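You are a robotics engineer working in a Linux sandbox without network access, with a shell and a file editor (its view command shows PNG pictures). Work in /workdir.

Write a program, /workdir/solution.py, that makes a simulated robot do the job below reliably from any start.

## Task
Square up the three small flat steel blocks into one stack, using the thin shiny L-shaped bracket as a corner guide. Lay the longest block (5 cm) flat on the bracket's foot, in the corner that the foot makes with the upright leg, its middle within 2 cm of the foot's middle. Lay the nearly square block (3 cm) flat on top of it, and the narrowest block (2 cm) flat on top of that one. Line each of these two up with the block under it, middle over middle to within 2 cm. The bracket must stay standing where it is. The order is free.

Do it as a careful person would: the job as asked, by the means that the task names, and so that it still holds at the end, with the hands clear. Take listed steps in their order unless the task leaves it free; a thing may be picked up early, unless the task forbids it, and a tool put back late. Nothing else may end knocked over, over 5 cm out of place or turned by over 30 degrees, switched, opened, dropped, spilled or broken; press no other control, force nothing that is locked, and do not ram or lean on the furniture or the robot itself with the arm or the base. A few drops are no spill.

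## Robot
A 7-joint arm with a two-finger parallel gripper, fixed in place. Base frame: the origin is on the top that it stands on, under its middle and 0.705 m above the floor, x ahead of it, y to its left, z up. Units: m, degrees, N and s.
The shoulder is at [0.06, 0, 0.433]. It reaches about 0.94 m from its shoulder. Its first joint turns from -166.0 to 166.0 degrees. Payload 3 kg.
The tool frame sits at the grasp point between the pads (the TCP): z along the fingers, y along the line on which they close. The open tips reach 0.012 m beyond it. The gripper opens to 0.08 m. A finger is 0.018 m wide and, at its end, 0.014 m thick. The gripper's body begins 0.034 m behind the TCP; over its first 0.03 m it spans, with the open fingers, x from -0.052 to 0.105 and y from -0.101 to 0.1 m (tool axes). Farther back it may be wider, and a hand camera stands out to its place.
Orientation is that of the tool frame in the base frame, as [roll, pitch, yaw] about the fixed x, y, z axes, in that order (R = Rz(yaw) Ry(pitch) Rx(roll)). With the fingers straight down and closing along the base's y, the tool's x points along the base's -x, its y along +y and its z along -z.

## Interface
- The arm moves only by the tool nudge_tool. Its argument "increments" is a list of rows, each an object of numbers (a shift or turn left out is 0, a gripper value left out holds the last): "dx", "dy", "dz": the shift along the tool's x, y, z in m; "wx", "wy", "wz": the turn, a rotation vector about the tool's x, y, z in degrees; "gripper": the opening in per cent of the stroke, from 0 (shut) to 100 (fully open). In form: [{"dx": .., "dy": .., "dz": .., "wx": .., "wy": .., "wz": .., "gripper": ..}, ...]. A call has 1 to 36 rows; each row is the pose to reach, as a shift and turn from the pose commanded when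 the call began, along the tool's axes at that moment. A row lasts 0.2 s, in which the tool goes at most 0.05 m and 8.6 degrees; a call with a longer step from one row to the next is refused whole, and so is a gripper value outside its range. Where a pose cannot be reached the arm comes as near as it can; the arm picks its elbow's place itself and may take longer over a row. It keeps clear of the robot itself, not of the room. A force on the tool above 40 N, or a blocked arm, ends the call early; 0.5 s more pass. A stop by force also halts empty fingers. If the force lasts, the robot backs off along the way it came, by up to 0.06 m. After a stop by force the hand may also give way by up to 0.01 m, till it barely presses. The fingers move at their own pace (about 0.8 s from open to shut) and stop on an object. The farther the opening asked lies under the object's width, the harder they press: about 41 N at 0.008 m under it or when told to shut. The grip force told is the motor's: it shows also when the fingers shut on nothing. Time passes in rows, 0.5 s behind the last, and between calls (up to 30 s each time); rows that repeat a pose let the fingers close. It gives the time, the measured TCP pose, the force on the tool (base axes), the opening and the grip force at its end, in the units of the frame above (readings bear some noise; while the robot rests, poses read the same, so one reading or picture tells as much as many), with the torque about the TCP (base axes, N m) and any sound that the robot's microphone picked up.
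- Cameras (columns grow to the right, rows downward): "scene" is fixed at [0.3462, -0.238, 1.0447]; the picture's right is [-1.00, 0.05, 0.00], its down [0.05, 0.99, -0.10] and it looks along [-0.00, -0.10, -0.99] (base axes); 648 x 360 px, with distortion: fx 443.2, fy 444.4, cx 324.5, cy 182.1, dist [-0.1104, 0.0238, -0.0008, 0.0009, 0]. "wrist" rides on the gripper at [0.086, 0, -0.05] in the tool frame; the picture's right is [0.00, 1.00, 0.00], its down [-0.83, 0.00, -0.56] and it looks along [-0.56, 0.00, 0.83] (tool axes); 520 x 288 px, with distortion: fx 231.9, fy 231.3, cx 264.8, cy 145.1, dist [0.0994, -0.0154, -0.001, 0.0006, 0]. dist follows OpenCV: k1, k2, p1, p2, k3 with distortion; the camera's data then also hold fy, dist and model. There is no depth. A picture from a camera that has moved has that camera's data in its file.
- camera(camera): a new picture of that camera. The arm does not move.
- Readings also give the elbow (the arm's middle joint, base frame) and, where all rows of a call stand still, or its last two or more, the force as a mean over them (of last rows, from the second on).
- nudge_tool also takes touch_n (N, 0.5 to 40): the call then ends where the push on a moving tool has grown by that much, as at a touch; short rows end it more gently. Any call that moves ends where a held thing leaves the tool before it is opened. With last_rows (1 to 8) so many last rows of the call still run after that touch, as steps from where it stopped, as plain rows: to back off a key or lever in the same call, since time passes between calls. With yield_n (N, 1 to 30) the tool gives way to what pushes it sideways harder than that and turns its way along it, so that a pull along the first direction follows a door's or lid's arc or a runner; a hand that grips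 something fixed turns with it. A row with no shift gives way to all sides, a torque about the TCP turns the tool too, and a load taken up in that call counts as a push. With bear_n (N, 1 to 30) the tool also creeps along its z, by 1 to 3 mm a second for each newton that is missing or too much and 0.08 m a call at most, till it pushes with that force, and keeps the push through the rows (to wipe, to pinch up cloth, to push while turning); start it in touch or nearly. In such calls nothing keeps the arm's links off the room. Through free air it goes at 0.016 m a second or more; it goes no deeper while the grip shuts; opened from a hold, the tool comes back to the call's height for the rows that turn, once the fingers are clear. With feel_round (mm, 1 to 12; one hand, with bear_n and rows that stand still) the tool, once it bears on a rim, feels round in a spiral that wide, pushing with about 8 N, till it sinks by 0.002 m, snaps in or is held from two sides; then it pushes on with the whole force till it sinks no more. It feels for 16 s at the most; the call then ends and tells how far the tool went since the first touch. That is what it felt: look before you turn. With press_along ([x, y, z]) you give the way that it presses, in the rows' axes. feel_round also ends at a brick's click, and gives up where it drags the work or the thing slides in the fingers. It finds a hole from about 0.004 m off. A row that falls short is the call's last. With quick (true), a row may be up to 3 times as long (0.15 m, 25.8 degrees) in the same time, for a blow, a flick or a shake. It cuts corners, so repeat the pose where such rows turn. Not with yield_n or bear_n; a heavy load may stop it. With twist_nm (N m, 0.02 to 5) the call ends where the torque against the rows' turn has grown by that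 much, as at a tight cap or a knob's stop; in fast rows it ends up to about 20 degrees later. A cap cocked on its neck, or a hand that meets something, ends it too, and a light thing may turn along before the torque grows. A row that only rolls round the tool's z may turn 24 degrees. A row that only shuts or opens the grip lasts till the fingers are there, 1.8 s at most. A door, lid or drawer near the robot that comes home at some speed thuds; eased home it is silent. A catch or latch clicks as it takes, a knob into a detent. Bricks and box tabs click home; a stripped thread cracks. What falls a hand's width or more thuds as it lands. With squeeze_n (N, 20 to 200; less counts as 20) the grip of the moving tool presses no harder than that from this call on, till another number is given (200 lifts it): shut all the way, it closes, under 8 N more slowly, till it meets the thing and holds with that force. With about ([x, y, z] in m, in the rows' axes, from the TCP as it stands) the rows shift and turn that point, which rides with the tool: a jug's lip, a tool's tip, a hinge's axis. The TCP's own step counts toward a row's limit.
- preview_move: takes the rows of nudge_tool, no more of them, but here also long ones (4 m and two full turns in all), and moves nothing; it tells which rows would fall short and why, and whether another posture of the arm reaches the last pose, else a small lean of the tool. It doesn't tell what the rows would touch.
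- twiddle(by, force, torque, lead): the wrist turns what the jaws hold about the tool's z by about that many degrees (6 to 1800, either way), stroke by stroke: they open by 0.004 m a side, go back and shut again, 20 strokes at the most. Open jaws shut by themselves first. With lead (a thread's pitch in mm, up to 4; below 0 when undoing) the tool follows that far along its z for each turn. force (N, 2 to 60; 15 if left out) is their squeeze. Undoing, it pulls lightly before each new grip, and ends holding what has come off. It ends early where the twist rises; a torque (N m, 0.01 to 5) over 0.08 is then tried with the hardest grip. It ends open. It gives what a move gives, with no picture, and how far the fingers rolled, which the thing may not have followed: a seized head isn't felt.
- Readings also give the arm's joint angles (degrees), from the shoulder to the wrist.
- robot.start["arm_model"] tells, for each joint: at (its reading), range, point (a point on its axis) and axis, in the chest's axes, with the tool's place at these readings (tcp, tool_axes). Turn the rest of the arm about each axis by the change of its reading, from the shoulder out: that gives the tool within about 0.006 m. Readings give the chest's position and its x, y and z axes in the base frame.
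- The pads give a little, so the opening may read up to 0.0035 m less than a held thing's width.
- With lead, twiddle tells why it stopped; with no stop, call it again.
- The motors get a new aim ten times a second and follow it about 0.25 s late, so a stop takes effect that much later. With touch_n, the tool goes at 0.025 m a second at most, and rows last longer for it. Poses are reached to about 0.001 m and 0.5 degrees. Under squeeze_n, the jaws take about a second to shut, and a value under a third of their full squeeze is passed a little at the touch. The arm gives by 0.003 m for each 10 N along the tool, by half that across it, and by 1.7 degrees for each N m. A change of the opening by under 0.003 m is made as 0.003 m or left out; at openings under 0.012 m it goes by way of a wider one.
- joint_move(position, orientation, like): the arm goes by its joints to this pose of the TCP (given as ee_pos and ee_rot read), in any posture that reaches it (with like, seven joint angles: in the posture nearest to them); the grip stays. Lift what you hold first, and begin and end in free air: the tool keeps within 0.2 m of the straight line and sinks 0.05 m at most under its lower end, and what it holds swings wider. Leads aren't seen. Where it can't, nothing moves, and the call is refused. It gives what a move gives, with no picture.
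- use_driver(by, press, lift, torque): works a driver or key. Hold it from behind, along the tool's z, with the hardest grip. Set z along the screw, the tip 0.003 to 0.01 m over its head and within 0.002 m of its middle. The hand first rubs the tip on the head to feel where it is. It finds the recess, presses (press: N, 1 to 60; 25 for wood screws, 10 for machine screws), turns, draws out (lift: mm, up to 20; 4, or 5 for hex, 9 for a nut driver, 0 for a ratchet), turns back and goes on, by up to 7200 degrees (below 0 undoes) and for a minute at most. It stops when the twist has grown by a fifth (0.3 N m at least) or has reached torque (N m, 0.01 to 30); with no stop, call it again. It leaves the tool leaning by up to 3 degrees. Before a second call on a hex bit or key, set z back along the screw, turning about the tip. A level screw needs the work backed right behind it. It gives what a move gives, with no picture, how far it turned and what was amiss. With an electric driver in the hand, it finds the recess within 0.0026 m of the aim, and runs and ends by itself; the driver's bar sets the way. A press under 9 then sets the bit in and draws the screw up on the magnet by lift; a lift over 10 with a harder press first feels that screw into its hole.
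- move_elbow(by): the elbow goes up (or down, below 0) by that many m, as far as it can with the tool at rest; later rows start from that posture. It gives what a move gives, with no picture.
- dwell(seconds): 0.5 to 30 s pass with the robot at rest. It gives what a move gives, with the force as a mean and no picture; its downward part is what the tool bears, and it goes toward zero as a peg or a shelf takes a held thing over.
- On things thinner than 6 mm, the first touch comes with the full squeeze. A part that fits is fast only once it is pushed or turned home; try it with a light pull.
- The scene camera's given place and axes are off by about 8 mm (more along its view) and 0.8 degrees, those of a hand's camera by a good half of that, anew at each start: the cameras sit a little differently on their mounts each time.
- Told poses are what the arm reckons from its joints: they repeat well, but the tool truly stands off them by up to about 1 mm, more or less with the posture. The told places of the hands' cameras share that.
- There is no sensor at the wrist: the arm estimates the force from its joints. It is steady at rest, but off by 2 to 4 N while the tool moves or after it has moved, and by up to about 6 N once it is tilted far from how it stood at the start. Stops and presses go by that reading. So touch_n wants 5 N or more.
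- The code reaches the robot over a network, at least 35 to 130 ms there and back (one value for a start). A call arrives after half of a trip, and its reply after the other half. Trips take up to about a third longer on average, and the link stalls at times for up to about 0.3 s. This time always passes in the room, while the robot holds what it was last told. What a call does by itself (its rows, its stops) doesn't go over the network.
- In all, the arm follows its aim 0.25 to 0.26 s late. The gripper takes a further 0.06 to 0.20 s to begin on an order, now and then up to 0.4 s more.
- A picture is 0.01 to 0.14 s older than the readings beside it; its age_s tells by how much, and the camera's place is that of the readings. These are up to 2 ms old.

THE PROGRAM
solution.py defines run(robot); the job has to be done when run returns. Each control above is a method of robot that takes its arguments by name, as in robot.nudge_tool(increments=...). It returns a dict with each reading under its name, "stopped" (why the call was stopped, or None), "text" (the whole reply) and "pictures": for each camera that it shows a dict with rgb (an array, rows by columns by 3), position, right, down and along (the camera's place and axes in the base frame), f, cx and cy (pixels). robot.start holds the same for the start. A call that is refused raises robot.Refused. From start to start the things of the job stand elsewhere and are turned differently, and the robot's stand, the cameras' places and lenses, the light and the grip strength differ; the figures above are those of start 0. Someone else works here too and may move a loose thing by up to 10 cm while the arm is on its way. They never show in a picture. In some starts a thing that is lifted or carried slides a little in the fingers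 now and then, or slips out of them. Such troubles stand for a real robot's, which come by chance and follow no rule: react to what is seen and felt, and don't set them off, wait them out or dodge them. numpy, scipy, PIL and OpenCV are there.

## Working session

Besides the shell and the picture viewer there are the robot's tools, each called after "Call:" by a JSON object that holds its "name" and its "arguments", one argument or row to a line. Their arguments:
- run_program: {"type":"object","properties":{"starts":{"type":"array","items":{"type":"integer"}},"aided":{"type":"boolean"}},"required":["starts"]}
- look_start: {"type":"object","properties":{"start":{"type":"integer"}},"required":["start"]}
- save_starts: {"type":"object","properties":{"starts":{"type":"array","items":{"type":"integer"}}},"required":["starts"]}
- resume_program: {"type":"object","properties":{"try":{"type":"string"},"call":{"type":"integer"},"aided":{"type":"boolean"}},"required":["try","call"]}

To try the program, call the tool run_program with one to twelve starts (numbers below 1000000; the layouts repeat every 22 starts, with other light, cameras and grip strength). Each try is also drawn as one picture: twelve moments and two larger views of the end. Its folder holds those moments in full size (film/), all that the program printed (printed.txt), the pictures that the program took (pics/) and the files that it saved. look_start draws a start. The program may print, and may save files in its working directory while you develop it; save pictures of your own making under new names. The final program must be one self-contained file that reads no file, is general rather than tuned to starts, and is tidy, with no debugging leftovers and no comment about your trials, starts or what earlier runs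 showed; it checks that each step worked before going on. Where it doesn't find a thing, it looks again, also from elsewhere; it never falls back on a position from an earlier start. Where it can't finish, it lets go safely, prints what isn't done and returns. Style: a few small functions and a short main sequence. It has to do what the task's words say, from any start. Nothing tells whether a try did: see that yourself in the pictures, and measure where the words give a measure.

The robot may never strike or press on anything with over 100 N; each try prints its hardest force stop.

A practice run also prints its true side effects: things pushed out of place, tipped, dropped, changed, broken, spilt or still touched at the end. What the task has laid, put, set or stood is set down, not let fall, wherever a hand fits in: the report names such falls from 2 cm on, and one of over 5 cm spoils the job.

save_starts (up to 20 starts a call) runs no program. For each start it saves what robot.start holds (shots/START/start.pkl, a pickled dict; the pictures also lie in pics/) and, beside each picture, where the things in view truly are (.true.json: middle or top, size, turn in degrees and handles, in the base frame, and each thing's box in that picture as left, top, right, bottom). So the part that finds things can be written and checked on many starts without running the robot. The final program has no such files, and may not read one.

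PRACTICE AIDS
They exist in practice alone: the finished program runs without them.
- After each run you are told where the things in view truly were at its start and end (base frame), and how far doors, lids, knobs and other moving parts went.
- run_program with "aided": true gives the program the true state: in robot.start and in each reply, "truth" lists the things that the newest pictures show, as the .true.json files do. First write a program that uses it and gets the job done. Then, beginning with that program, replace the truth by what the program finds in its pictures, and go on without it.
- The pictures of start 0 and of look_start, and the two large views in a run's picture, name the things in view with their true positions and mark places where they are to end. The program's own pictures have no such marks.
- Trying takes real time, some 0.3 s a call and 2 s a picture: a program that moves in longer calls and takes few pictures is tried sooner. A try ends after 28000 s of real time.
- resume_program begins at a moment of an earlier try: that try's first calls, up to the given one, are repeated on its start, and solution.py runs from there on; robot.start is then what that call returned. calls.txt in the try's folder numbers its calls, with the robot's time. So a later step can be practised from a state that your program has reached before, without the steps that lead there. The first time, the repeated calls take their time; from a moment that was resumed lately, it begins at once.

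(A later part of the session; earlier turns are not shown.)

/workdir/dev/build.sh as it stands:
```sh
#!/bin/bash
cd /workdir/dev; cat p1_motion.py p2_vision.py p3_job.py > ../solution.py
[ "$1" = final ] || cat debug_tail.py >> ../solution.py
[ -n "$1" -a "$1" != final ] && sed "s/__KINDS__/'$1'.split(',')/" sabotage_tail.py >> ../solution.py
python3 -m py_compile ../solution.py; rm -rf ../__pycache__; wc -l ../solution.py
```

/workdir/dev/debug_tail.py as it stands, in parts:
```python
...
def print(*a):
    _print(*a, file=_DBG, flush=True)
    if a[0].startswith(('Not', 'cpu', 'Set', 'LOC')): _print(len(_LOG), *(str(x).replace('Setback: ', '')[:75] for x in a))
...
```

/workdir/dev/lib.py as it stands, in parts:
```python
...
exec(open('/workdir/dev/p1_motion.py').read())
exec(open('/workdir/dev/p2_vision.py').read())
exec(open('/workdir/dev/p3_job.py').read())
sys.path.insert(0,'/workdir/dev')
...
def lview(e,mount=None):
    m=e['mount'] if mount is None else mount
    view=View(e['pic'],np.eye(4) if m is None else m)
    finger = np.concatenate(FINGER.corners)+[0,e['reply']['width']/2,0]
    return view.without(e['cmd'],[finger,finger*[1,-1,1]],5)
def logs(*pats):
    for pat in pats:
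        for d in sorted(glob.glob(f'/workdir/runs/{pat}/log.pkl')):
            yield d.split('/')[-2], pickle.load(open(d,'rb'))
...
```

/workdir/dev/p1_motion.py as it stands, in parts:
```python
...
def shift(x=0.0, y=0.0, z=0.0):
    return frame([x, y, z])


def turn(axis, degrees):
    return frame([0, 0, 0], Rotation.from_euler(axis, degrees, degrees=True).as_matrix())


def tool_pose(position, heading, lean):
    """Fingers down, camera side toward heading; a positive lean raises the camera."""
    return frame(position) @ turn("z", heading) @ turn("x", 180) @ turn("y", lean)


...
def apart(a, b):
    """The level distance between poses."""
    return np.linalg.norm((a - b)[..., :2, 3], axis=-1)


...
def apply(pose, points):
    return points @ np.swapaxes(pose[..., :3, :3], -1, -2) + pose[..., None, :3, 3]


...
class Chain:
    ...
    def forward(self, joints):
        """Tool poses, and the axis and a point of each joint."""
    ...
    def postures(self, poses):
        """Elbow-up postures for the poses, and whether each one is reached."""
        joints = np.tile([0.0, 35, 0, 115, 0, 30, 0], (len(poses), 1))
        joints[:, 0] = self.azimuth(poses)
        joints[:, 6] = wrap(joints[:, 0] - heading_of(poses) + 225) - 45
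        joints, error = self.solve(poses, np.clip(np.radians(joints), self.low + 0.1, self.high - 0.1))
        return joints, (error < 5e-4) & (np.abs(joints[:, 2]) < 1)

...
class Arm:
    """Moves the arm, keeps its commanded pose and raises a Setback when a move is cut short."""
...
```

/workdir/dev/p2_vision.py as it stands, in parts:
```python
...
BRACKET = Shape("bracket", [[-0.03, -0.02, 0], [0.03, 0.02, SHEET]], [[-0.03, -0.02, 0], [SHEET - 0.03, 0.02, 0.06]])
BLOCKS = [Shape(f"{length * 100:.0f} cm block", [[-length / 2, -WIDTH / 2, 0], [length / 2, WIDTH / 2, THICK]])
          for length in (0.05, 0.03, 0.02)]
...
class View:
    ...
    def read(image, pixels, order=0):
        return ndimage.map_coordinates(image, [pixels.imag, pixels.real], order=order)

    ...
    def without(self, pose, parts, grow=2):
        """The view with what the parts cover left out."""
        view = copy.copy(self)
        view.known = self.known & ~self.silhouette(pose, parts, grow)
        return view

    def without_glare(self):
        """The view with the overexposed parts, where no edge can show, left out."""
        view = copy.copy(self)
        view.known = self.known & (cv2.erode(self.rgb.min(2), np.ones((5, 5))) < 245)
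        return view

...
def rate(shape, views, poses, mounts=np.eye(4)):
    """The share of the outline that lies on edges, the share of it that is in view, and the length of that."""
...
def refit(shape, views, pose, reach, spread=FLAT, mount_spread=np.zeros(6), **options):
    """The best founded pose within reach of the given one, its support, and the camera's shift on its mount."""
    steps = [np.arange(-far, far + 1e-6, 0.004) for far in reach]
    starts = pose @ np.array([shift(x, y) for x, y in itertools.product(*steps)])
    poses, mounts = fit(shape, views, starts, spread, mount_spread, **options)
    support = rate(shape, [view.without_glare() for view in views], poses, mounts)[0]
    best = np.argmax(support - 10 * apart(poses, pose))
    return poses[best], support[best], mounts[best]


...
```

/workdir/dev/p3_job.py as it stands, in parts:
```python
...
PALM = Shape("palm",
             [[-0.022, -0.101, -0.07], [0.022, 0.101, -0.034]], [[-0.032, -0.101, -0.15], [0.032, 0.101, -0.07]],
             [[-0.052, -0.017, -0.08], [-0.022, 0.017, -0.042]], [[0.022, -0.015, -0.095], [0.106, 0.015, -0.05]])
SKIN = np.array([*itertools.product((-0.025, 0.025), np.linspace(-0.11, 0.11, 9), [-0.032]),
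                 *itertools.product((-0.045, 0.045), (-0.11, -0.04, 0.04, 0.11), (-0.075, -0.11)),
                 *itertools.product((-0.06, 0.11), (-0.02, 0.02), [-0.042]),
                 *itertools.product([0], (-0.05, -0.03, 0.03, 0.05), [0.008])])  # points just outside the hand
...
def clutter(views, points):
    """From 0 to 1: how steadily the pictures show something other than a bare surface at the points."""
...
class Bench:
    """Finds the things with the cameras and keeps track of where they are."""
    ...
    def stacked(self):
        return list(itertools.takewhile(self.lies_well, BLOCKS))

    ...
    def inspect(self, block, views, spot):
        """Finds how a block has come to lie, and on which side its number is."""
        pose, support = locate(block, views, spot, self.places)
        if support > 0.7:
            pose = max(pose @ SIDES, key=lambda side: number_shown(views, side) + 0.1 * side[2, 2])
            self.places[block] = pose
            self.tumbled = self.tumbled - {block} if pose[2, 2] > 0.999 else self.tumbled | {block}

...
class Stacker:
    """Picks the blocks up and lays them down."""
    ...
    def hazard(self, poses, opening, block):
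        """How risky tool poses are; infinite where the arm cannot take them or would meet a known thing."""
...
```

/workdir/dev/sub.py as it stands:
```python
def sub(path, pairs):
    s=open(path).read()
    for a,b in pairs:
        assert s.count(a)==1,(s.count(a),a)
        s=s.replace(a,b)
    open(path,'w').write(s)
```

View /tmp/m.png

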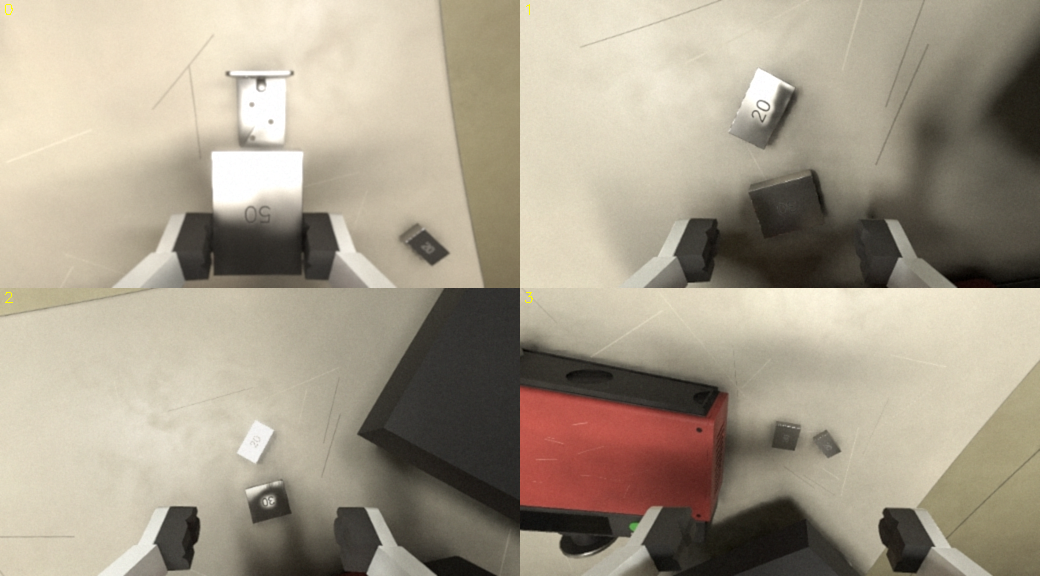

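```bash
cd /workdir/dev && python3 - <<'E'
from sub import sub
sub('p2_vision.py', [
("""    support = rate(shape, [view.without_glare() for view in views], poses, mounts)[0]
    best = np.argmax(support - 10 * apart(poses, pose))
    return poses[best], support[best], mounts[best]
""", """    best = np.argmax(rate(shape, views, poses, mounts)[0] - 10 * apart(poses, pose))
    support = rate(shape, [view.without_glare() for view in views], poses, mounts)[0]
    return poses[best], support[best], mounts[best]
""")])
sub('p3_job.py', [("+ 0.1 * side[2, 2])", "+ 0.3 * side[2, 2])")])
E
cat > t37.py <<'E'
exec(open('/workdir/dev/lib.py').read())
class FakeRobot: pass
r=FakeRobot(); r.start=pickle.load(open('/workdir/shots/228/start.pkl','rb')); arm=Arm(r); b=Bench(arm); s=Stacker(arm,b)
name,L=next(logs('025_start228')); mount=L[-1]['mount']
for i,e in enumerate(L[:42]):
    if e['who'][0]=='confirm' or 'find' in e['who'][:3] or 'calibrate' in e['who']:
        v=lview(e,mount)
        for k,p in L[i+1]['places'].items(): v=v.without(p,next(x for x in [BRACKET,*BLOCKS] if x.name==k).corners,8)
        b.views.append(v)
b.places={next(x for x in [BRACKET,*BLOCKS] if x.name==k):p for k,p in L[42]['places'].items()}
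sc=shift(-0.049,0.403,0.05)@turn('z',45); h=np.array([.241,.32,.1])/2
for tool in (tool_pose([.169,.290,.0225],-61,20),tool_pose([.173,.286,.0571],-59,40),tool_pose([.169,.290,.0154],-61,20),tool_pose([.173,.286,.016],-59,40)):
    loc=apply(np.linalg.inv(sc)@tool,PALM.points); d=np.linalg.norm(loc-np.clip(loc,-h,h),axis=1)
    print('palm gap',d.min().round(3),PALM.points[d.argmin()]*1e3,'risk',s.hazard(tool[None],.059,BLOCKS[1]))
    P=apply(tool,SKIN); loc=apply(np.linalg.inv(sc),P); ins=(np.abs(loc)<h).all(1); print('  skin inside',(SKIN[ins]*1e3).tolist(),P[ins,2],clutter(b.views,P[ins]))
    q=arm.chain.postures(tool[None])[0]; print('  joints 5,6,7 at',(arm.chain.forward(q)[2][0,4:]*100).round(1).tolist())
E
python3 t37.py
```

```text
palm gap 0.0 [-32.    83.15 -70.  ] risk [4.62]
  skin inside [[-45.0, 40.0, -75.0], [-45.0, 110.0, -75.0]] [0.08 0.08] [0.6  0.03]
  joints 5,6,7 at [[12.7, 26.8, 24.2], [12.7, 26.8, 24.2], [15.3, 32.0, 11.7]]
palm gap 0.0 [-22.    83.15 -70.  ] risk [4.1]
  skin inside [[-45.0, 40.0, -75.0], [-45.0, 110.0, -75.0]] [0.09 0.09] [0.6  0.03]
  joints 5,6,7 at [[12.0, 33.3, 27.1], [12.0, 33.3, 27.1], [14.0, 34.1, 13.4]]
palm gap 0.0 [-32.    83.15 -70.  ] risk [5.28]
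  skin inside [[-45.0, 40.0, -75.0], [-45.0, 110.0, -75.0]] [0.07 0.07] [0.6  0.03]
  joints 5,6,7 at [[12.6, 26.8, 23.5], [12.6, 26.8, 23.5], [15.3, 32.0, 10.9]]
palm gap 0.0 [-22.    83.15 -70.  ] risk [4.82]
  skin inside [[-45.0, 40.0, -75.0], [-45.0, 40.0, -110.0], [-45.0, 110.0, -75.0], [-45.0, 110.0, -110.0]] [0.04 0.07 0.04 0.07] [0.6  0.6  0.03 0.03]
  joints 5,6,7 at [[11.6, 33.2, 22.9], [11.6, 33.2, 22.9], [14.0, 34.1, 9.3]]
```

```bash
cd /workdir/dev && cat >> sabotage_tail.py <<'E'
if 'lost' in _KINDS:
    _pb0 = Bench.place_bracket; _lost = set()
    def _pb(self, pose, support):
        n = len(self.stacked())
        if n and n not in _lost: _lost.add(n); support = 0
        _pb0(self, pose, support)
    Bench.place_bracket, Stacker.plan, Stacker.pick = _pb, _plan0, _pick0
E
./build.sh lost
```

```text
1085 ../solution.py
```

Call:
{"name": "run_program", "arguments": {
  "starts": [206,254],
  "aided": true
}}

```text
start 206: the program ran to its end; ended at 861 s after 450 calls; force stops 0; side effects: none; picture: runs/026_start206/film.png
truly, at the start (base frame, m): 50 mm gauge block middle [0.612, 0.554, 0.005], turned 135.0 degrees; angle bracket middle [0.511, 0.512, 0.03], turned 146.0 degrees; 30 mm gauge block middle [0.168, 0.291, 0.005], turned -45.0 degrees; 20 mm gauge block middle [0.205, 0.252, 0.005], turned -178.0 degrees
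truly, at the end (base frame, m): 50 mm gauge block middle [0.514, 0.51, 0.007], turned 146.0 degrees; angle bracket middle [0.512, 0.511, 0.03], turned 146.0 degrees; 30 mm gauge block middle [0.515, 0.51, 0.016], turned 144.0 degrees; 20 mm gauge block middle [0.515, 0.51, 0.025], turned -35.0 degrees; turntable switch middle [0.409, 0.703, 0.039], slid to 0.0 (shut 0.0, open 0.018); primed door hinge half middle [0.489, 0.799, 0.029], turned 65.0 degrees; scanning turntable middle [0.287, 0.732, 0.015], turned 45.0 degrees; turntable plate middle [0.276, 0.742, 0.037], turned to 0.0 degrees (shut 0.0, open 360.0); cast bearing flange middle [0.396, 0.905, 0.025], turned 45.0 degrees
truly, parts that move: turntable switch slides from 0 (shut) to 18 (open) mm: 0 at the start, 0 to 0 on the way, 0 at the end; turntable plate turns from 0 (shut) to 360 (open) degrees: 0 at the start, 0 to 0 on the way, 0 at the end; lens shutter slides from 0 (shut) to 34 (open) mm: 0 at the start, 0 to 0 on the way, -0 at the end; battery latch turns from 0 (shut) to 90 (open) degrees: 0 at the start, 0 to 0 on the way, 0 at the end; scanner scan key slides from 0 (shut) to 2 (open) mm: -0 at the start, -0 to -0 on the way, -0 at the end; scanner power key slides from 0 (shut) to 2 (open) mm: -0 at the start, -0 to -0 on the way, -0 at the end
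9 a block slipped out of the fingers
13 LOCATE 5 cm block [0.4801 0.4399 0.0000] yaw -29.8 tilt 0 support 0.88
13 LOCATED up 1.00 [1.58, 0.0]
21 the bracket is not where it was
29 the hand met something on its way to the 3 cm block
43 a block slipped out of the fingers
51 LOCATE 3 cm block [0.3088 0.2692 0.0145] yaw 137.3 tilt 90 support 0.86
51 LOCATED up -0.00 [0.33, -0.39]
61 LOCATE 3 cm block [0.3225 0.2805 0.0000] yaw -0.5 tilt 0 support 0.86
61 LOCATED up 1.00 [1.28, 0.0]
63 a block slipped out of the fingers
71 LOCATE 3 cm block [0.3271 0.2859 0.0000] yaw -28.5 tilt 0 support 0.85
71 LOCATED up 1.00 [1.49, 0.0]
73 a block slipped out of the fingers
81 LOCATE 3 cm block [0.3266 0.2848 0.0000] yaw -29.8 tilt 0 support 0.90
81 LOCATED up 1.00 [1.25, 0.0]
83 a block slipped out of the fingers
91 LOCATE 3 cm block [0.3256 0.2845 0.0000] yaw -31.3 tilt 0 support 0.88
91 LOCATED up 1.00 [1.34, 0.0]
93 a block slipped out of the fingers
101 LOCATE 3 cm block [0.2678 0.2201 0.0000] yaw 25.7 tilt 0 support 0.14
105 LOCATE 3 cm block [0.2305 0.2025 0.0000] yaw -67.9 tilt 0 support 0.86
105 LOCATED up 1.00 [1.54, 0.0]
119 the bracket is not where it was
132 the bracket is not where it was
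137 cpu 64.688754335

start 254: the program ran to its end; ended at 395 s after 200 calls; force stops 0; side effects: none; picture: runs/026_start254/film.png
truly, at the start (base frame, m): 50 mm gauge block middle [0.707, -0.02, 0.005], turned -129.0 degrees; angle bracket middle [0.597, 0.112, 0.03], turned 96.0 degrees; 30 mm gauge block middle [0.457, -0.067, 0.005], turned 47.0 degrees; 20 mm gauge block middle [0.631, -0.044, 0.005], turned -98.0 degrees; scanner power key middle [0.261, 0.198, 0.07], slid to -0.0 (shut 0.0, open 0.002)
truly, at the end (base frame, m): 50 mm gauge block middle [0.598, 0.109, 0.007], turned 97.0 degrees; angle bracket middle [0.597, 0.111, 0.03], turned 97.0 degrees; 30 mm gauge block middle [0.598, 0.106, 0.016], turned 96.0 degrees; 20 mm gauge block middle [0.599, 0.104, 0.025], turned 96.0 degrees; turntable switch middle [0.836, 0.208, 0.039], slid to 0.0 (shut 0.0, open 0.018); turntable plate middle [0.77, 0.33, 0.037], turned to 0.0 degrees (shut 0.0, open 360.0); scanning turntable middle [0.77, 0.315, 0.015], turned 0.0 degrees; lens shutter middle [0.426, 0.307, 0.037], slid to 0.0 (shut 0.0, open 0.034); primed door hinge half middle [0.96, 0.22, 0.029], turned 20.0 degrees; red scanner panel middle [0.301, 0.32, 0.05], turned 0.0 degrees; scanner power key middle [0.261, 0.198, 0.07], slid to -0.0 (shut 0.0, open 0.002); scanner scan key middle [0.261, 0.238, 0.07], slid to -0.0 (shut 0.0, open 0.002); cast bearing flange middle [0.97, 0.36, 0.025], turned 0.0 degrees
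truly, parts that move: scanner power key slides from 0 (shut) to 2 (open) mm: -0 at the start, -0 to -0 on the way, -0 at the end; scanner scan key slides from 0 (shut) to 2 (open) mm: -0 at the start, -0 to -0 on the way, -0 at the end; lens shutter slides from 0 (shut) to 34 (open) mm: 0 at the start, 0 to 0 on the way, 0 at the end; turntable switch slides from 0 (shut) to 18 (open) mm: 0 at the start, 0 to 0 on the way, 0 at the end; turntable plate turns from 0 (shut) to 360 (open) degrees: 0 at the start, 0 to 0 on the way, 0 at the end
9 a block slipped out of the fingers
17 LOCATE 5 cm block [0.7113 -0.0105 0.0000] yaw 59.6 tilt 0 support 0.87
17 LOCATED up 1.00 [1.63, 0.0]
19 a block slipped out of the fingers
27 LOCATE 5 cm block [0.6747 0.0516 0.0000] yaw -62.6 tilt 0 support 0.93
27 LOCATED up 1.00 [1.55, 0.0]
34 the bracket is not where it was
47 the bracket is not where it was
60 the bracket is not where it was
66 cpu 37.071653759
```

```bash
cd /workdir/dev && cat build.sh && ./build.sh final && wc -l ../solution.py && awk 'length>120' ../solution.py && python3 -c "import ast;ast.parse(open('/workdir/solution.py').read())" && cat p1_motion.py
```

```text
#!/bin/bash
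cd /workdir/dev; cat p1_motion.py p2_vision.py p3_job.py > ../solution.py
[ "$1" = final ] || cat debug_tail.py >> ../solution.py
[ -n "$1" -a "$1" != final ] && sed "s/__KINDS__/'$1'.split(',')/" sabotage_tail.py >> ../solution.py
python3 -m py_compile ../solution.py; rm -rf ../__pycache__; wc -l ../solution.py
959 ../solution.py
959 ../solution.py
"""Stacks three steel blocks in the corner of an angle bracket.

The things are found by fitting their outlines to the edges in the cameras' pictures. Each round of the main
sequence looks at the bench, then moves one block. Poses are 4 x 4 matrices; units are m, degrees and N.
"""
import contextlib
import copy
import itertools
from collections import Counter, namedtuple

import cv2
import numpy as np
from scipy import ndimage
from scipy.spatial.transform import Rotation

SHEET, WIDTH, THICK = 0.0025, 0.035, 0.009  # the bracket's sheet; the blocks' width and thickness
HOVER, HIGH, CLEAR = 0.125, 0.19, 0.25  # tool heights: for carrying, for wide looks, above all that stands about


# ---------------------------------------------------------------- geometry

def frame(position, axes=np.eye(3)):
    pose = np.zeros(np.shape(position)[:-1] + (4, 4))
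    pose[..., :3, :3], pose[..., :3, 3], pose[..., 3, 3] = axes, position, 1
    return pose


def screw(motion):
    """Poses from shifts and rotation vectors."""
    axes = Rotation.from_rotvec(motion[..., 3:].reshape(-1, 3)).as_matrix()
    return frame(motion[..., :3], axes.reshape(motion.shape[:-1] + (3, 3)))


def shift(x=0.0, y=0.0, z=0.0):
    return frame([x, y, z])


def turn(axis, degrees):
    return frame([0, 0, 0], Rotation.from_euler(axis, degrees, degrees=True).as_matrix())


def tool_pose(position, heading, lean):
    """Fingers down, camera side toward heading; a positive lean raises the camera."""
    return frame(position) @ turn("z", heading) @ turn("x", 180) @ turn("y", lean)


def heading_of(pose):
    return np.degrees(np.arctan2(pose[..., 0, 1], -pose[..., 1, 1]))


def yaw_of(pose):
    return np.degrees(np.arctan2(pose[..., 1, 0], pose[..., 0, 0]))


def apart(a, b):
    """The level distance between poses."""
    return np.linalg.norm((a - b)[..., :2, 3], axis=-1)


def at_height(pose, z):
    pose = pose.copy()
    pose[..., 2, 3] = z
    return pose


def apply(pose, points):
    return points @ np.swapaxes(pose[..., :3, :3], -1, -2) + pose[..., None, :3, 3]


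def gap_to(boxes, points):
    """For each set of points, the least distance to the boxes."""
    return np.min([np.linalg.norm(points - np.clip(points, *box), axis=-1).min(-1) for box in boxes], 0)


def wrap(degrees, period=360):
    return (degrees + period / 2) % period - period / 2


def read_pose(reply):
    return frame(reply["ee_pos"], Rotation.from_euler("xyz", reply["ee_rot"], degrees=True).as_matrix())


# ---------------------------------------------------------------- arm

class Setback(Exception):
    """A step did not go as planned."""


class Chain:
    """Kinematics of the arm, for many postures at once."""

    def __init__(self, start):
        model = start["arm_model"]
        self.at = np.radians(model["at"])
        self.low, self.high = np.radians(model["range"]).T + [[0.04], [-0.04]]
        self.point = np.array(model["point"]) + start["chest position"]
        self.axis = np.array(model["axis"]) / np.linalg.norm(model["axis"], axis=1)[:, None]
        self.home = frame(np.add(model["tcp"], start["chest position"]), read_pose(start)[:3, :3])

    def forward(self, joints):
        """Tool poses, and the axis and a point of each joint."""
        pose, axes, points = np.tile(np.eye(4), (len(joints), 1, 1)), [], []
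        for angle, axis, point in zip((joints - self.at).T, self.axis, self.point):
            axes.append(pose[:, :3, :3] @ axis)
            points.append(pose[:, :3, :3] @ point + pose[:, :3, 3])
            pose[:, :3, :3] = pose[:, :3, :3] @ Rotation.from_rotvec(angle[:, None] * axis).as_matrix()
            pose[:, :3, 3] = points[-1] - pose[:, :3, :3] @ point
        return pose @ self.home, np.stack(axes, 1), np.stack(points, 1)

    def azimuth(self, poses):
        return np.degrees(np.arctan2(poses[..., 1, 3] - self.point[0, 1], poses[..., 0, 3] - self.point[0, 0]))

    def solve(self, poses, joints, weight=0.15, tidy=40):
        """Postures near the given ones that come closest to the poses, and the error that is left."""
        for step in range(tidy + 20):
            now, axes, points = self.forward(joints)
            twist = Rotation.from_matrix(poses[:, :3, :3] @ now[:, :3, :3].transpose(0, 2, 1)).as_rotvec()
            error = np.c_[poses[:, :3, 3] - now[:, :3, 3], weight * twist]
            jacobian = np.concatenate([np.cross(axes, now[:, None, :3, 3] - points), weight * axes], 2)
            room = np.clip(np.minimum(joints - self.low, self.high - joints) / 0.2, 0.02, 1)
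            weighted, jacobian = jacobian * room[..., None], jacobian.transpose(0, 2, 1)
            inverse = weighted @ np.linalg.inv(jacobian @ weighted + 5e-5 * np.eye(6))
            pull = 0.3 * (np.clip(joints, self.low + 0.2, self.high - 0.2) - joints)
            pull = (pull - joints * [0, 0, 0.15, 0, 0.08, 0, 0])[..., None] * (step < tidy)
            move = (pull + inverse @ (error[..., None] - jacobian @ pull))[..., 0]
            joints = np.clip(joints + move / np.maximum(1, np.abs(move).max(1) / 0.25)[:, None], self.low, self.high)
        return joints, np.linalg.norm(error, axis=1)

    def postures(self, poses):
        """Elbow-up postures for the poses, and whether each one is reached."""
        joints = np.tile([0.0, 35, 0, 115, 0, 30, 0], (len(poses), 1))
        joints[:, 0] = self.azimuth(poses)
        joints[:, 6] = wrap(joints[:, 0] - heading_of(poses) + 225) - 45
        joints, error = self.solve(poses, np.clip(np.radians(joints), self.low + 0.1, self.high - 0.1))
        return joints, (error < 5e-4) & (np.abs(joints[:, 2]) < 1)

    def path(self, first, last):
        """Postures from first to last that keep the tool on a straight line and its closing line level."""
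        seeds = np.linspace(first, last, 41)
        loose = self.forward(seeds)[0]
        headings, leans = np.unwrap(heading_of(loose), period=360), np.degrees(np.arcsin(loose[:, 2, 0]))
        line = [np.linspace(values[0], values[-1], 41) for values in (loose[:, :3, 3], headings, leans)]
        joints, _ = self.solve(np.array([tool_pose(*stop) for stop in zip(*line)]), seeds, 0.01, 0)
        stops = [0]
        for end in range(2, 41):
            shortcut = self.forward(np.linspace(joints[stops[-1]], joints[end], end - stops[-1] + 1))[0]
            stray = shortcut[:, :3, 3] - line[0][stops[-1]:end + 1]
            if stray[:, 2].min() < -0.006 or np.abs(stray).max() > 0.02:
                stops.append(end - 1)
        return joints[stops[1:]]


class Arm:
    """Moves the arm, keeps its commanded pose and raises a Setback when a move is cut short."""

    def __init__(self, robot):
        self.robot, self.chain = robot, Chain(robot.start)
        self.reply, self.pose = robot.start, read_pose(robot.start)
        self.aim, self.failed, self.held = self.pose, [], 0

    def fail(self, reason):
        """A Setback that also counts against the pose last aimed at."""
        self.failed.append(self.aim)
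        return Setback(reason)

    def reluctance(self, poses):
        """A cost for poses that are like those which did not work out."""
        return sum((apart(poses, pose) < 0.03) * (2 * (poses[:, :3, 0] @ pose[:3, 0] > 0.97)
                                                  + (np.abs(poses[:, :3, 1] @ pose[:3, 1]) > 0.99))
                   for pose in self.failed)

    def call(self, control, goal, **arguments):
        """Runs a control, and checks that the load is still held and the goal reached."""
        try:
            self.reply = control(**arguments)
        except self.robot.Refused as refusal:
            raise self.fail(f"a move was refused: {refusal}") from None
        self.pose = read_pose(self.reply)
        if self.reply["width"] < self.held - 0.004 or self.held and "left the tool" in (self.reply["stopped"] or ""):
            self.held = 0
            raise Setback("a block slipped out of the fingers")
        if self.reply["stopped"]:
            raise Setback(self.reply["stopped"])
        if np.linalg.norm((self.pose - goal)[:3, 3]) > 0.004:
            raise self.fail("the arm fell short")
        self.pose = goal

    def glide(self, goal, speed=0.1, **options):
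        """A straight move."""
        self.aim, change = goal, np.linalg.inv(self.pose) @ goal
        change = np.r_[change[:3, 3], Rotation.from_matrix(change[:3, :3]).as_rotvec(degrees=True)]
        count = int(min(35, 1 + max(np.linalg.norm(change[:3]) / (0.2 * speed), np.linalg.norm(change[3:]) / 5)))
        rows = [dict(zip(("dx", "dy", "dz", "wx", "wy", "wz"), (change * min(1, row / count)).tolist()))
                for row in range(1, count + 2)]
        self.call(self.robot.nudge_tool, goal, increments=rows, **options)

    def grip(self, opening):
        self.held = 0
        self.call(self.robot.nudge_tool, self.pose, increments=[{"gripper": min(100, opening / 0.0008)}])

    def lower(self, goal, speed, force):
        """A straight move that ends at a touch; tells whether it did."""
        try:
            self.glide(goal, speed, touch_n=force)
        except Setback:
            if "force" not in (self.reply["stopped"] or ""):
                raise
            return True
        return False

    def rise(self, height=HOVER):
        if self.pose[2, 3] < height - 0.005:
            self.glide(at_height(self.pose, height))

    def travel(self, goal):
        """Goes over the things, in short joint moves, to a pose in free air."""
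        self.rise()
        self.aim, posture = goal, self.chain.postures(goal[None])[0][0]
        between = self.chain.path(np.radians(self.reply["joint angles"]), posture)
        for like in [*between, posture]:
            stop = goal if like is posture else self.chain.forward(like[None])[0][0]
            self.call(self.robot.joint_move, stop, position=stop[:3, 3].tolist(), like=np.degrees(like).tolist(),
                      orientation=Rotation.from_matrix(stop[:3, :3]).as_euler("xyz", degrees=True).tolist())
```

```bash
cd /workdir/dev && cat p2_vision.py
```

```text
# ---------------------------------------------------------------- vision

class Shape:
    """A solid made of boxes (lowest and highest corner), with points along its edges."""

    def __init__(self, name, *boxes):
        self.name, self.boxes = name, np.array(boxes)
        self.corners = [np.array(list(itertools.product(*box.T))) for box in self.boxes]
        self.edges = np.array([(a, b) for box in self.corners for a, b in itertools.combinations(box, 2)
                               if np.count_nonzero(b - a) == 1 and np.linalg.norm(b - a) > 0.005])
        rows = []
        for a, b in self.edges:
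            length = np.linalg.norm(b - a)
            rows += [(a + (b - a) * at / length, (b - a) / length)
                     for at in np.linspace(0.003, length - 0.003, int(length / 0.003))]
        self.points, self.tangents = np.array(rows).transpose(1, 0, 2)

    def crossing(self, eye, points, margin):
        """How far along the rays from the eye to the points they enter the solid; inf where they miss it."""
        first = np.inf
        for low, high in self.boxes:
            with np.errstate(divide="ignore", invalid="ignore"):
                a, b = (low - margin - eye) / (points - eye), (high + margin - eye) / (points - eye)
            enter, leave = np.minimum(a, b).max(-1), np.maximum(a, b).min(-1)
            first = np.minimum(first, np.where(enter < leave, enter, np.inf))
        return first


BRACKET = Shape("bracket", [[-0.03, -0.02, 0], [0.03, 0.02, SHEET]], [[-0.03, -0.02, 0], [SHEET - 0.03, 0.02, 0.06]])
BLOCKS = [Shape(f"{length * 100:.0f} cm block", [[-length / 2, -WIDTH / 2, 0], [length / 2, WIDTH / 2, THICK]])
          for length in (0.05, 0.03, 0.02)]
TOPS = {block: Shape("top face", block.boxes[0] + [[0, 0, THICK - 0.0006], [0, 0, 0]]) for block in BLOCKS}
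SEATS = [shift(SHEET - 0.005, 0, SHEET + level * THICK) for level in range(3)]  # in the bracket's frame
STACKS = [Shape("stack", *BRACKET.boxes, *(block.boxes[0] + seat[:3, 3] for block, seat in zip(BLOCKS[:count], SEATS)))
          for count in range(4)]
FLIPS = np.array([np.eye(4), turn("z", 180)])
SIDES = np.array([np.eye(4), shift(z=THICK) @ turn("x", 180)])  # a block as it is, and turned over
FLAT = np.array([0.01, 0.01, 0, 0, 0, 0.3])  # how far a fit may shift and turn (radians) a thing that lies flat
FREE = np.array([0.01, 0.01, 0.01, 0.2, 0.2, 0.3])
Sighting = namedtuple("Sighting", "shape pose trust shown")


class View:
    """A picture, its camera and its sharp edges. Pixels are complex numbers: column + 1j * row."""

    def __init__(self, picture, mount=np.eye(4)):
        self.rgb, self.lens = picture["rgb"], np.array(picture["dist"], float)
        self.matrix = np.array([[picture["f"], 0, picture["cx"]], [0, picture["fy"], picture["cy"]], [0, 0, 1]])
        axes = np.array([picture[axis] for axis in ("right", "down", "along")]).T
        self.pose = frame(picture["position"], Rotation.from_matrix(axes).as_matrix()) @ mount
        self.tone = cv2.GaussianBlur(np.log(self.rgb.astype(np.float32) + 30), (0, 0), 0.7)
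        fields = [((cv2.Scharr(tone, -1, 1, 0) + 1j * cv2.Scharr(tone, -1, 0, 1)) ** 2).mean(2) / 32 ** 2
                  for tone in (self.tone, self.tone - cv2.GaussianBlur(self.tone, (0, 0), 3))]
        self.strength = np.sqrt(np.minimum(*np.abs(fields)))
        self.doubled = np.exp(1j * np.angle(fields[1])).astype(np.complex64)
        self.floor = 0.004 + 2 * np.median(self.strength)
        self.known = np.pad(np.ones(np.subtract(self.strength.shape, 6), bool), 3)
        self.bare = self.bare_surface()
        gray = np.uint8(113 * (self.tone.mean(2) - np.log(30)))
        lines = cv2.createLineSegmentDetector(0, 1.0, 0.6, 1.0).detect(gray)[0]
        self.lines = np.reshape([] if lines is None else lines, (-1, 2, 2)) @ [1, 1j]

    def bare_surface(self):
        """The wide, plain and light parts of the picture: table and floor."""
        smooth = cv2.GaussianBlur(self.rgb, (0, 0), 1.5) + 5.0
        light, red = smooth.sum(2) / np.percentile(smooth.sum(2), 75), np.log(smooth[..., 0] / smooth[..., 1])
        plain = (light > 0.4) & (red < np.median(red[light > 0.8]) + 0.2)
        labels, _ = ndimage.label(plain & ~ndimage.binary_dilation(self.strength > 1.5 * self.floor, np.ones((3, 3))))
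        wide = np.uint8((np.bincount(labels.ravel()) > 1500)[labels] & (labels > 0))
        return cv2.morphologyEx(wide, cv2.MORPH_CLOSE, cv2.getStructuringElement(cv2.MORPH_ELLIPSE, (9, 9)))

    def project(self, points):
        """Pixels of points given in the camera's frame."""
        flat = (points[..., 0] + 1j * points[..., 1]) / np.maximum(points[..., 2], 0.01)
        square = np.minimum(np.abs(flat) ** 2, 2.5)
        k1, k2, p1, p2 = self.lens[:4]
        flat = flat * (1 + k1 * square + k2 * square ** 2) + 2 * square * (p2 + 1j * p1) + flat ** 2 * (p2 - 1j * p1)
        (fx, _, cx), (_, fy, cy) = self.matrix[:2]
        return fx * flat.real + cx + 1j * (fy * flat.imag + cy)

    def ground(self, pixels, z):
        """Where the rays through the pixels come down to a height."""
        flat = cv2.undistortPoints(np.c_[pixels.real, pixels.imag][:, None], self.matrix, self.lens)[:, 0]
        rays = np.c_[flat, np.ones(len(flat))] @ self.pose[:3, :3].T
        return self.pose[:3, 3] + rays * ((z - self.pose[2, 3]) / np.minimum(rays[:, 2], -0.01))[:, None]

    @staticmethod
    def read(image, pixels, order=0):
        return ndimage.map_coordinates(image, [pixels.imag, pixels.real], order=order)

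    def silhouette(self, pose, parts, grow=0):
        """The mask of convex parts, each given by its corners."""
        mask = np.zeros(self.known.shape, np.uint8)
        for pixels in self.project(apply(np.linalg.inv(self.pose) @ pose, np.array(parts))):
            cv2.fillConvexPoly(mask, cv2.convexHull(np.int32(np.c_[pixels.real, pixels.imag].round())), 1)
        return cv2.dilate(mask, np.ones((2 * grow + 1, 2 * grow + 1))) > 0

    def without(self, pose, parts, grow=2):
        """The view with what the parts cover left out."""
        view = copy.copy(self)
        view.known = self.known & ~self.silhouette(pose, parts, grow)
        return view

    def without_glare(self):
        """The view with the overexposed parts, where no edge can show, left out."""
        view = copy.copy(self)
        view.known = self.known & (cv2.erode(self.rgb.min(2), np.ones((5, 5))) < 245)
        return view

    def outline(self, shape, poses, step=1):
        """Pixels and normals of a shape's edge points at poses in the camera's frame, and what each point counts."""
        points, tangents = shape.points[::step], shape.tangents[::step]
        pixels = self.project(apply(poses, points))
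        along = self.project(apply(poses, points + 1e-4 * tangents)) - pixels
        depth = shape.crossing(np.linalg.inv(poses)[:, None, :3, 3], points, -2e-4)
        length = np.abs(along) / np.abs(along).max(1, keepdims=True)
        return pixels, 1j * np.exp(1j * np.angle(along)), length * np.select([depth > 9, depth > 1], [1, 0.3])

    def nearest_edges(self, pixels, normals, reach):
        """The offset along each normal of the best edge of that direction, and its merit from 0 to 1."""
        offsets = np.arange(-reach - 0.5, reach + 0.6, 0.5)
        spots = pixels[..., None] + normals[..., None] * offsets
        profile = self.read(self.strength, spots, 1)
        before, peak, after = profile[..., :-2], profile[..., 1:-1], profile[..., 2:]
        agree = (self.read(self.doubled, spots[..., 1:-1]) * normals[..., None].conj() ** 2).real
        merit = (peak >= np.maximum(before, after)) * np.clip(4 * agree - 2.4, 0, 1)
        merit = merit * np.clip(peak / self.floor - 0.7, 0, 1)
        best = (merit * peak ** 0.3 * np.exp(-(offsets[1:-1] / reach) ** 2)).argmax(-1)[..., None]
        exact = offsets[1:-1] + 0.25 * (after - before) / np.maximum(2 * peak - before - after, 1e-6)
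        return np.take_along_axis(exact, best, -1)[..., 0], np.take_along_axis(merit, best, -1)[..., 0]

    def guesses(self, shape, rest=np.eye(4)):
        """Poses, level with the resting one, that lay an edge of the shape on a line of the picture, the best first."""
        lines = self.lines[(np.abs(self.lines @ [1, -1]) > 6) & self.read(self.known, self.lines.mean(1))]
        found, folds, edges = [np.zeros((1, 3))], 2 if shape in BLOCKS else 1, apply(rest, shape.edges)
        for a, b in edges[np.isclose(edges[:, 0, 2], edges[:, 1, 2]) & (len(lines) > 0)]:
            p, q = (self.ground(lines.ravel(), a[2]) @ [1, 1j, 0]).reshape(-1, 2).T
            a, b = a @ [1, 1j, 0], b @ [1, 1j, 0]
            fits = (np.abs(q - p) > 0.25 * abs(b - a)) & (np.abs(q - p) < abs(b - a) + 0.008)
            for p, q in ((p[fits], q[fits]), (q[fits], p[fits])):
                spin = np.exp(1j * np.angle((q - p) / (b - a)))
                for part in (0, 0.5, 1):
                    centre = p + part * (q - p) - spin * (a + part * (b - a))
                    found.append(np.c_[centre.real, centre.imag, np.angle(spin ** folds) / folds])
        found = np.concatenate(found)
        found = found[np.unique(np.round(found / [0.002, 0.002, 0.05]), axis=0, return_index=True)[1]]
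        poses = screw(found @ np.eye(6)[[0, 1, 5]]) @ rest
        pixels, normals, weights = self.outline(shape, np.linalg.inv(self.pose) @ poses, 2)
        field = ndimage.gaussian_filter(self.doubled * np.clip(self.strength / self.floor - 0.7, 0, 1), 1.2)
        agree = np.clip(2 * (self.read(field * self.known, pixels) * normals.conj() ** 2).real, -0.5, 1)
        return poses[np.argsort(-(agree * weights).sum(1) / weights.sum(1))]


def fit(shape, views, poses, spread, mount_spread=np.zeros(6), reaches=(5, 4, 3, 2, 2)):
    """Moves each pose, and the camera on its mount, within the spreads till the outline lies on the edges."""
    spread = np.r_[spread, mount_spread]
    probes = np.r_[np.zeros((1, 12)), 0.01 * np.diag(spread)[spread > 0]]
    state, unit = np.zeros((len(poses), len(probes) - 1)), np.eye(len(probes) - 1)
    for reach in reaches:
        motion = 100 * state @ probes[1:] + probes[:, None]
        matrix, vector = unit, -state
        for view in views:
            seen = np.linalg.inv(view.pose @ screw(motion[..., 6:])) @ poses @ screw(motion[..., :6])
            pixels, normals, weights = view.outline(shape, seen[0])
            offsets, merit = view.nearest_edges(pixels, normals, reach)
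            slopes = 100 * ((view.project(apply(seen[1:], shape.points)) - pixels) * normals.conj()).real
            weights = 0.2 * weights * merit * view.read(view.known, pixels) / (1 + (2 * offsets / reach) ** 2)
            matrix = matrix + np.einsum("inp,jnp->nij", slopes * weights, slopes)
            vector = vector + np.einsum("inp,np->ni", slopes * weights, offsets)
        state = state + np.linalg.solve(matrix, vector[..., None])[..., 0]
    motion = 100 * state @ probes[1:]
    return poses @ screw(motion[:, :6]), screw(motion[:, 6:])


def rate(shape, views, poses, mounts=np.eye(4)):
    """The share of the outline that lies on edges, the share of it that is in view, and the length of that."""
    found = shown = whole = 0
    for view in views:
        pixels, normals, weights = view.outline(shape, np.linalg.inv(view.pose @ mounts) @ poses)
        visible, merit = weights * view.read(view.known, pixels), view.nearest_edges(pixels, normals, 1.5)[1]
        found, shown, whole = found + (merit * visible).sum(1), shown + visible.sum(1), whole + weights.sum(1)
    return found / (len(views) + shown), shown / whole, shown


def refit(shape, views, pose, reach, spread=FLAT, mount_spread=np.zeros(6), **options):
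    """The best founded pose within reach of the given one, its support, and the camera's shift on its mount."""
    steps = [np.arange(-far, far + 1e-6, 0.004) for far in reach]
    starts = pose @ np.array([shift(x, y) for x, y in itertools.product(*steps)])
    poses, mounts = fit(shape, views, starts, spread, mount_spread, **options)
    best = np.argmax(rate(shape, views, poses, mounts)[0] - 10 * apart(poses, pose))
    support = rate(shape, [view.without_glare() for view in views], poses, mounts)[0]
    return poses[best], support[best], mounts[best]


def distinct(poses, count):
    """The first few poses that differ from each other."""
    kept = []
    for pose in poses[:20 * count]:
        if len(kept) < count and all(apart(pose, other) > 0.005 or pose[:2, 0] @ other[:2, 0] < 0.98 for other in kept):
            kept.append(pose)
    return np.reshape(kept, (-1, 4, 4))


def sightings(view, shapes, slack=0.0, count=25):
    """The things that a picture shows on the table; where outlines overlap, the best founded one counts."""
    rivals = []
    for shape in shapes:
        poses, _ = fit(shape, [view], distinct(view.guesses(shape), count), FLAT + [0, 0, slack, 0, 0, 0])
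        for pose, support, shown, length in zip(poses, *rate(shape, [view], poses)):
            if support > 0.55 and shown > 0.5:
                ring = view.silhouette(pose, shape.corners, 12) & ~view.silhouette(pose, shape.corners, 5)
                bare = (view.bare * view.known)[ring].sum() / (1 + view.known[ring].sum())
                trust = support - 0.3 * (1 - bare) - (bare < 0.5)
                rivals.append(((support - 0.5) * length * bare, Sighting(shape, pose, trust, shown)))
    found, taken = [], np.zeros(view.known.shape, bool)
    for _, rival in sorted(rivals, key=lambda rival: -rival[0]):
        mask = view.silhouette(rival.pose, rival.shape.corners)
        if rival.trust > 0.4 and taken[mask].mean() < 0.4:
            found.append(rival._replace(pose=at_height(rival.pose, 0)))
            taken |= mask
    return found


def locate(block, views, spot, solids):
    """The best founded pose of a block near a spot, however it lies beside or on the solids, and its support."""
    heights = {0, 0.005, *(round(apply(pose, shape.corners[-1])[:, 2].max(), 3) for shape, pose in solids.items())}
    rests = [shift(z=height) for height in heights if height < 0.04]
    rests.append(shift(0, THICK / 2, WIDTH / 2) @ turn("x", 90))
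    rests.append(shift(-THICK / 2, 0, block.boxes[0, 1, 0]) @ turn("y", 90))
    starts = [view.guesses(block, rest) for view in views for rest in rests]
    starts = np.concatenate([distinct(poses[apart(poses, shift(*spot)) < 0.09], 5) for poses in starts])
    poses, _ = fit(block, views, np.r_[starts, [shift(*spot)]], FREE, reaches=(7, 5, 4, 3, 2, 2))
    support, shown, _ = rate(block, views, poses)
    core = apply(poses, 0.5 * (block.points + [0, 0, THICK / 2]))
    for shape, pose in solids.items():
        support[gap_to(shape.boxes, apply(np.linalg.inv(pose), core)) == 0] = 0
    support[(core[..., 2].min(1) < 0) | (shown < 0.4)] = 0
    pose = max(poses[support.argmax()] @ SIDES, key=lambda side: side[2, 2])
    if np.abs(apply(pose, block.corners[0][::2])[:, 2]).max() < 0.002:
        pose = shift(*pose[:2, 3]) @ turn("z", yaw_of(pose))
    return pose, support.max()


def number_shown(views, pose):
    """Above 0 where a block's top face shows its engraved number, below 0 where it shows none."""
    x, y = np.mgrid[-0.004:0.004:17j, -0.012:0.012:49j].reshape(2, -1)
    evidence = 0
    for view in views:
        seen = np.linalg.inv(view.pose) @ pose
        pixels = view.project(apply(seen, np.c_[x, y, np.full(len(x), THICK)]))
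        facing = -seen[:3, 2] @ seen[:3, 3] / np.linalg.norm(seen[:3, 3])
        if facing > 0.25 and view.read(view.known, pixels).all():
            detail = np.abs(view.read(cv2.Laplacian(view.tone.mean(2), -1), pixels, 1)) + 1e-4
            contrast = np.log(detail[np.abs(y) < 0.005].mean() / detail[np.abs(y) > 0.008].mean())
            evidence += facing * np.clip(contrast - facing * 0.7, -0.5, 0.5)
    return evidence
```

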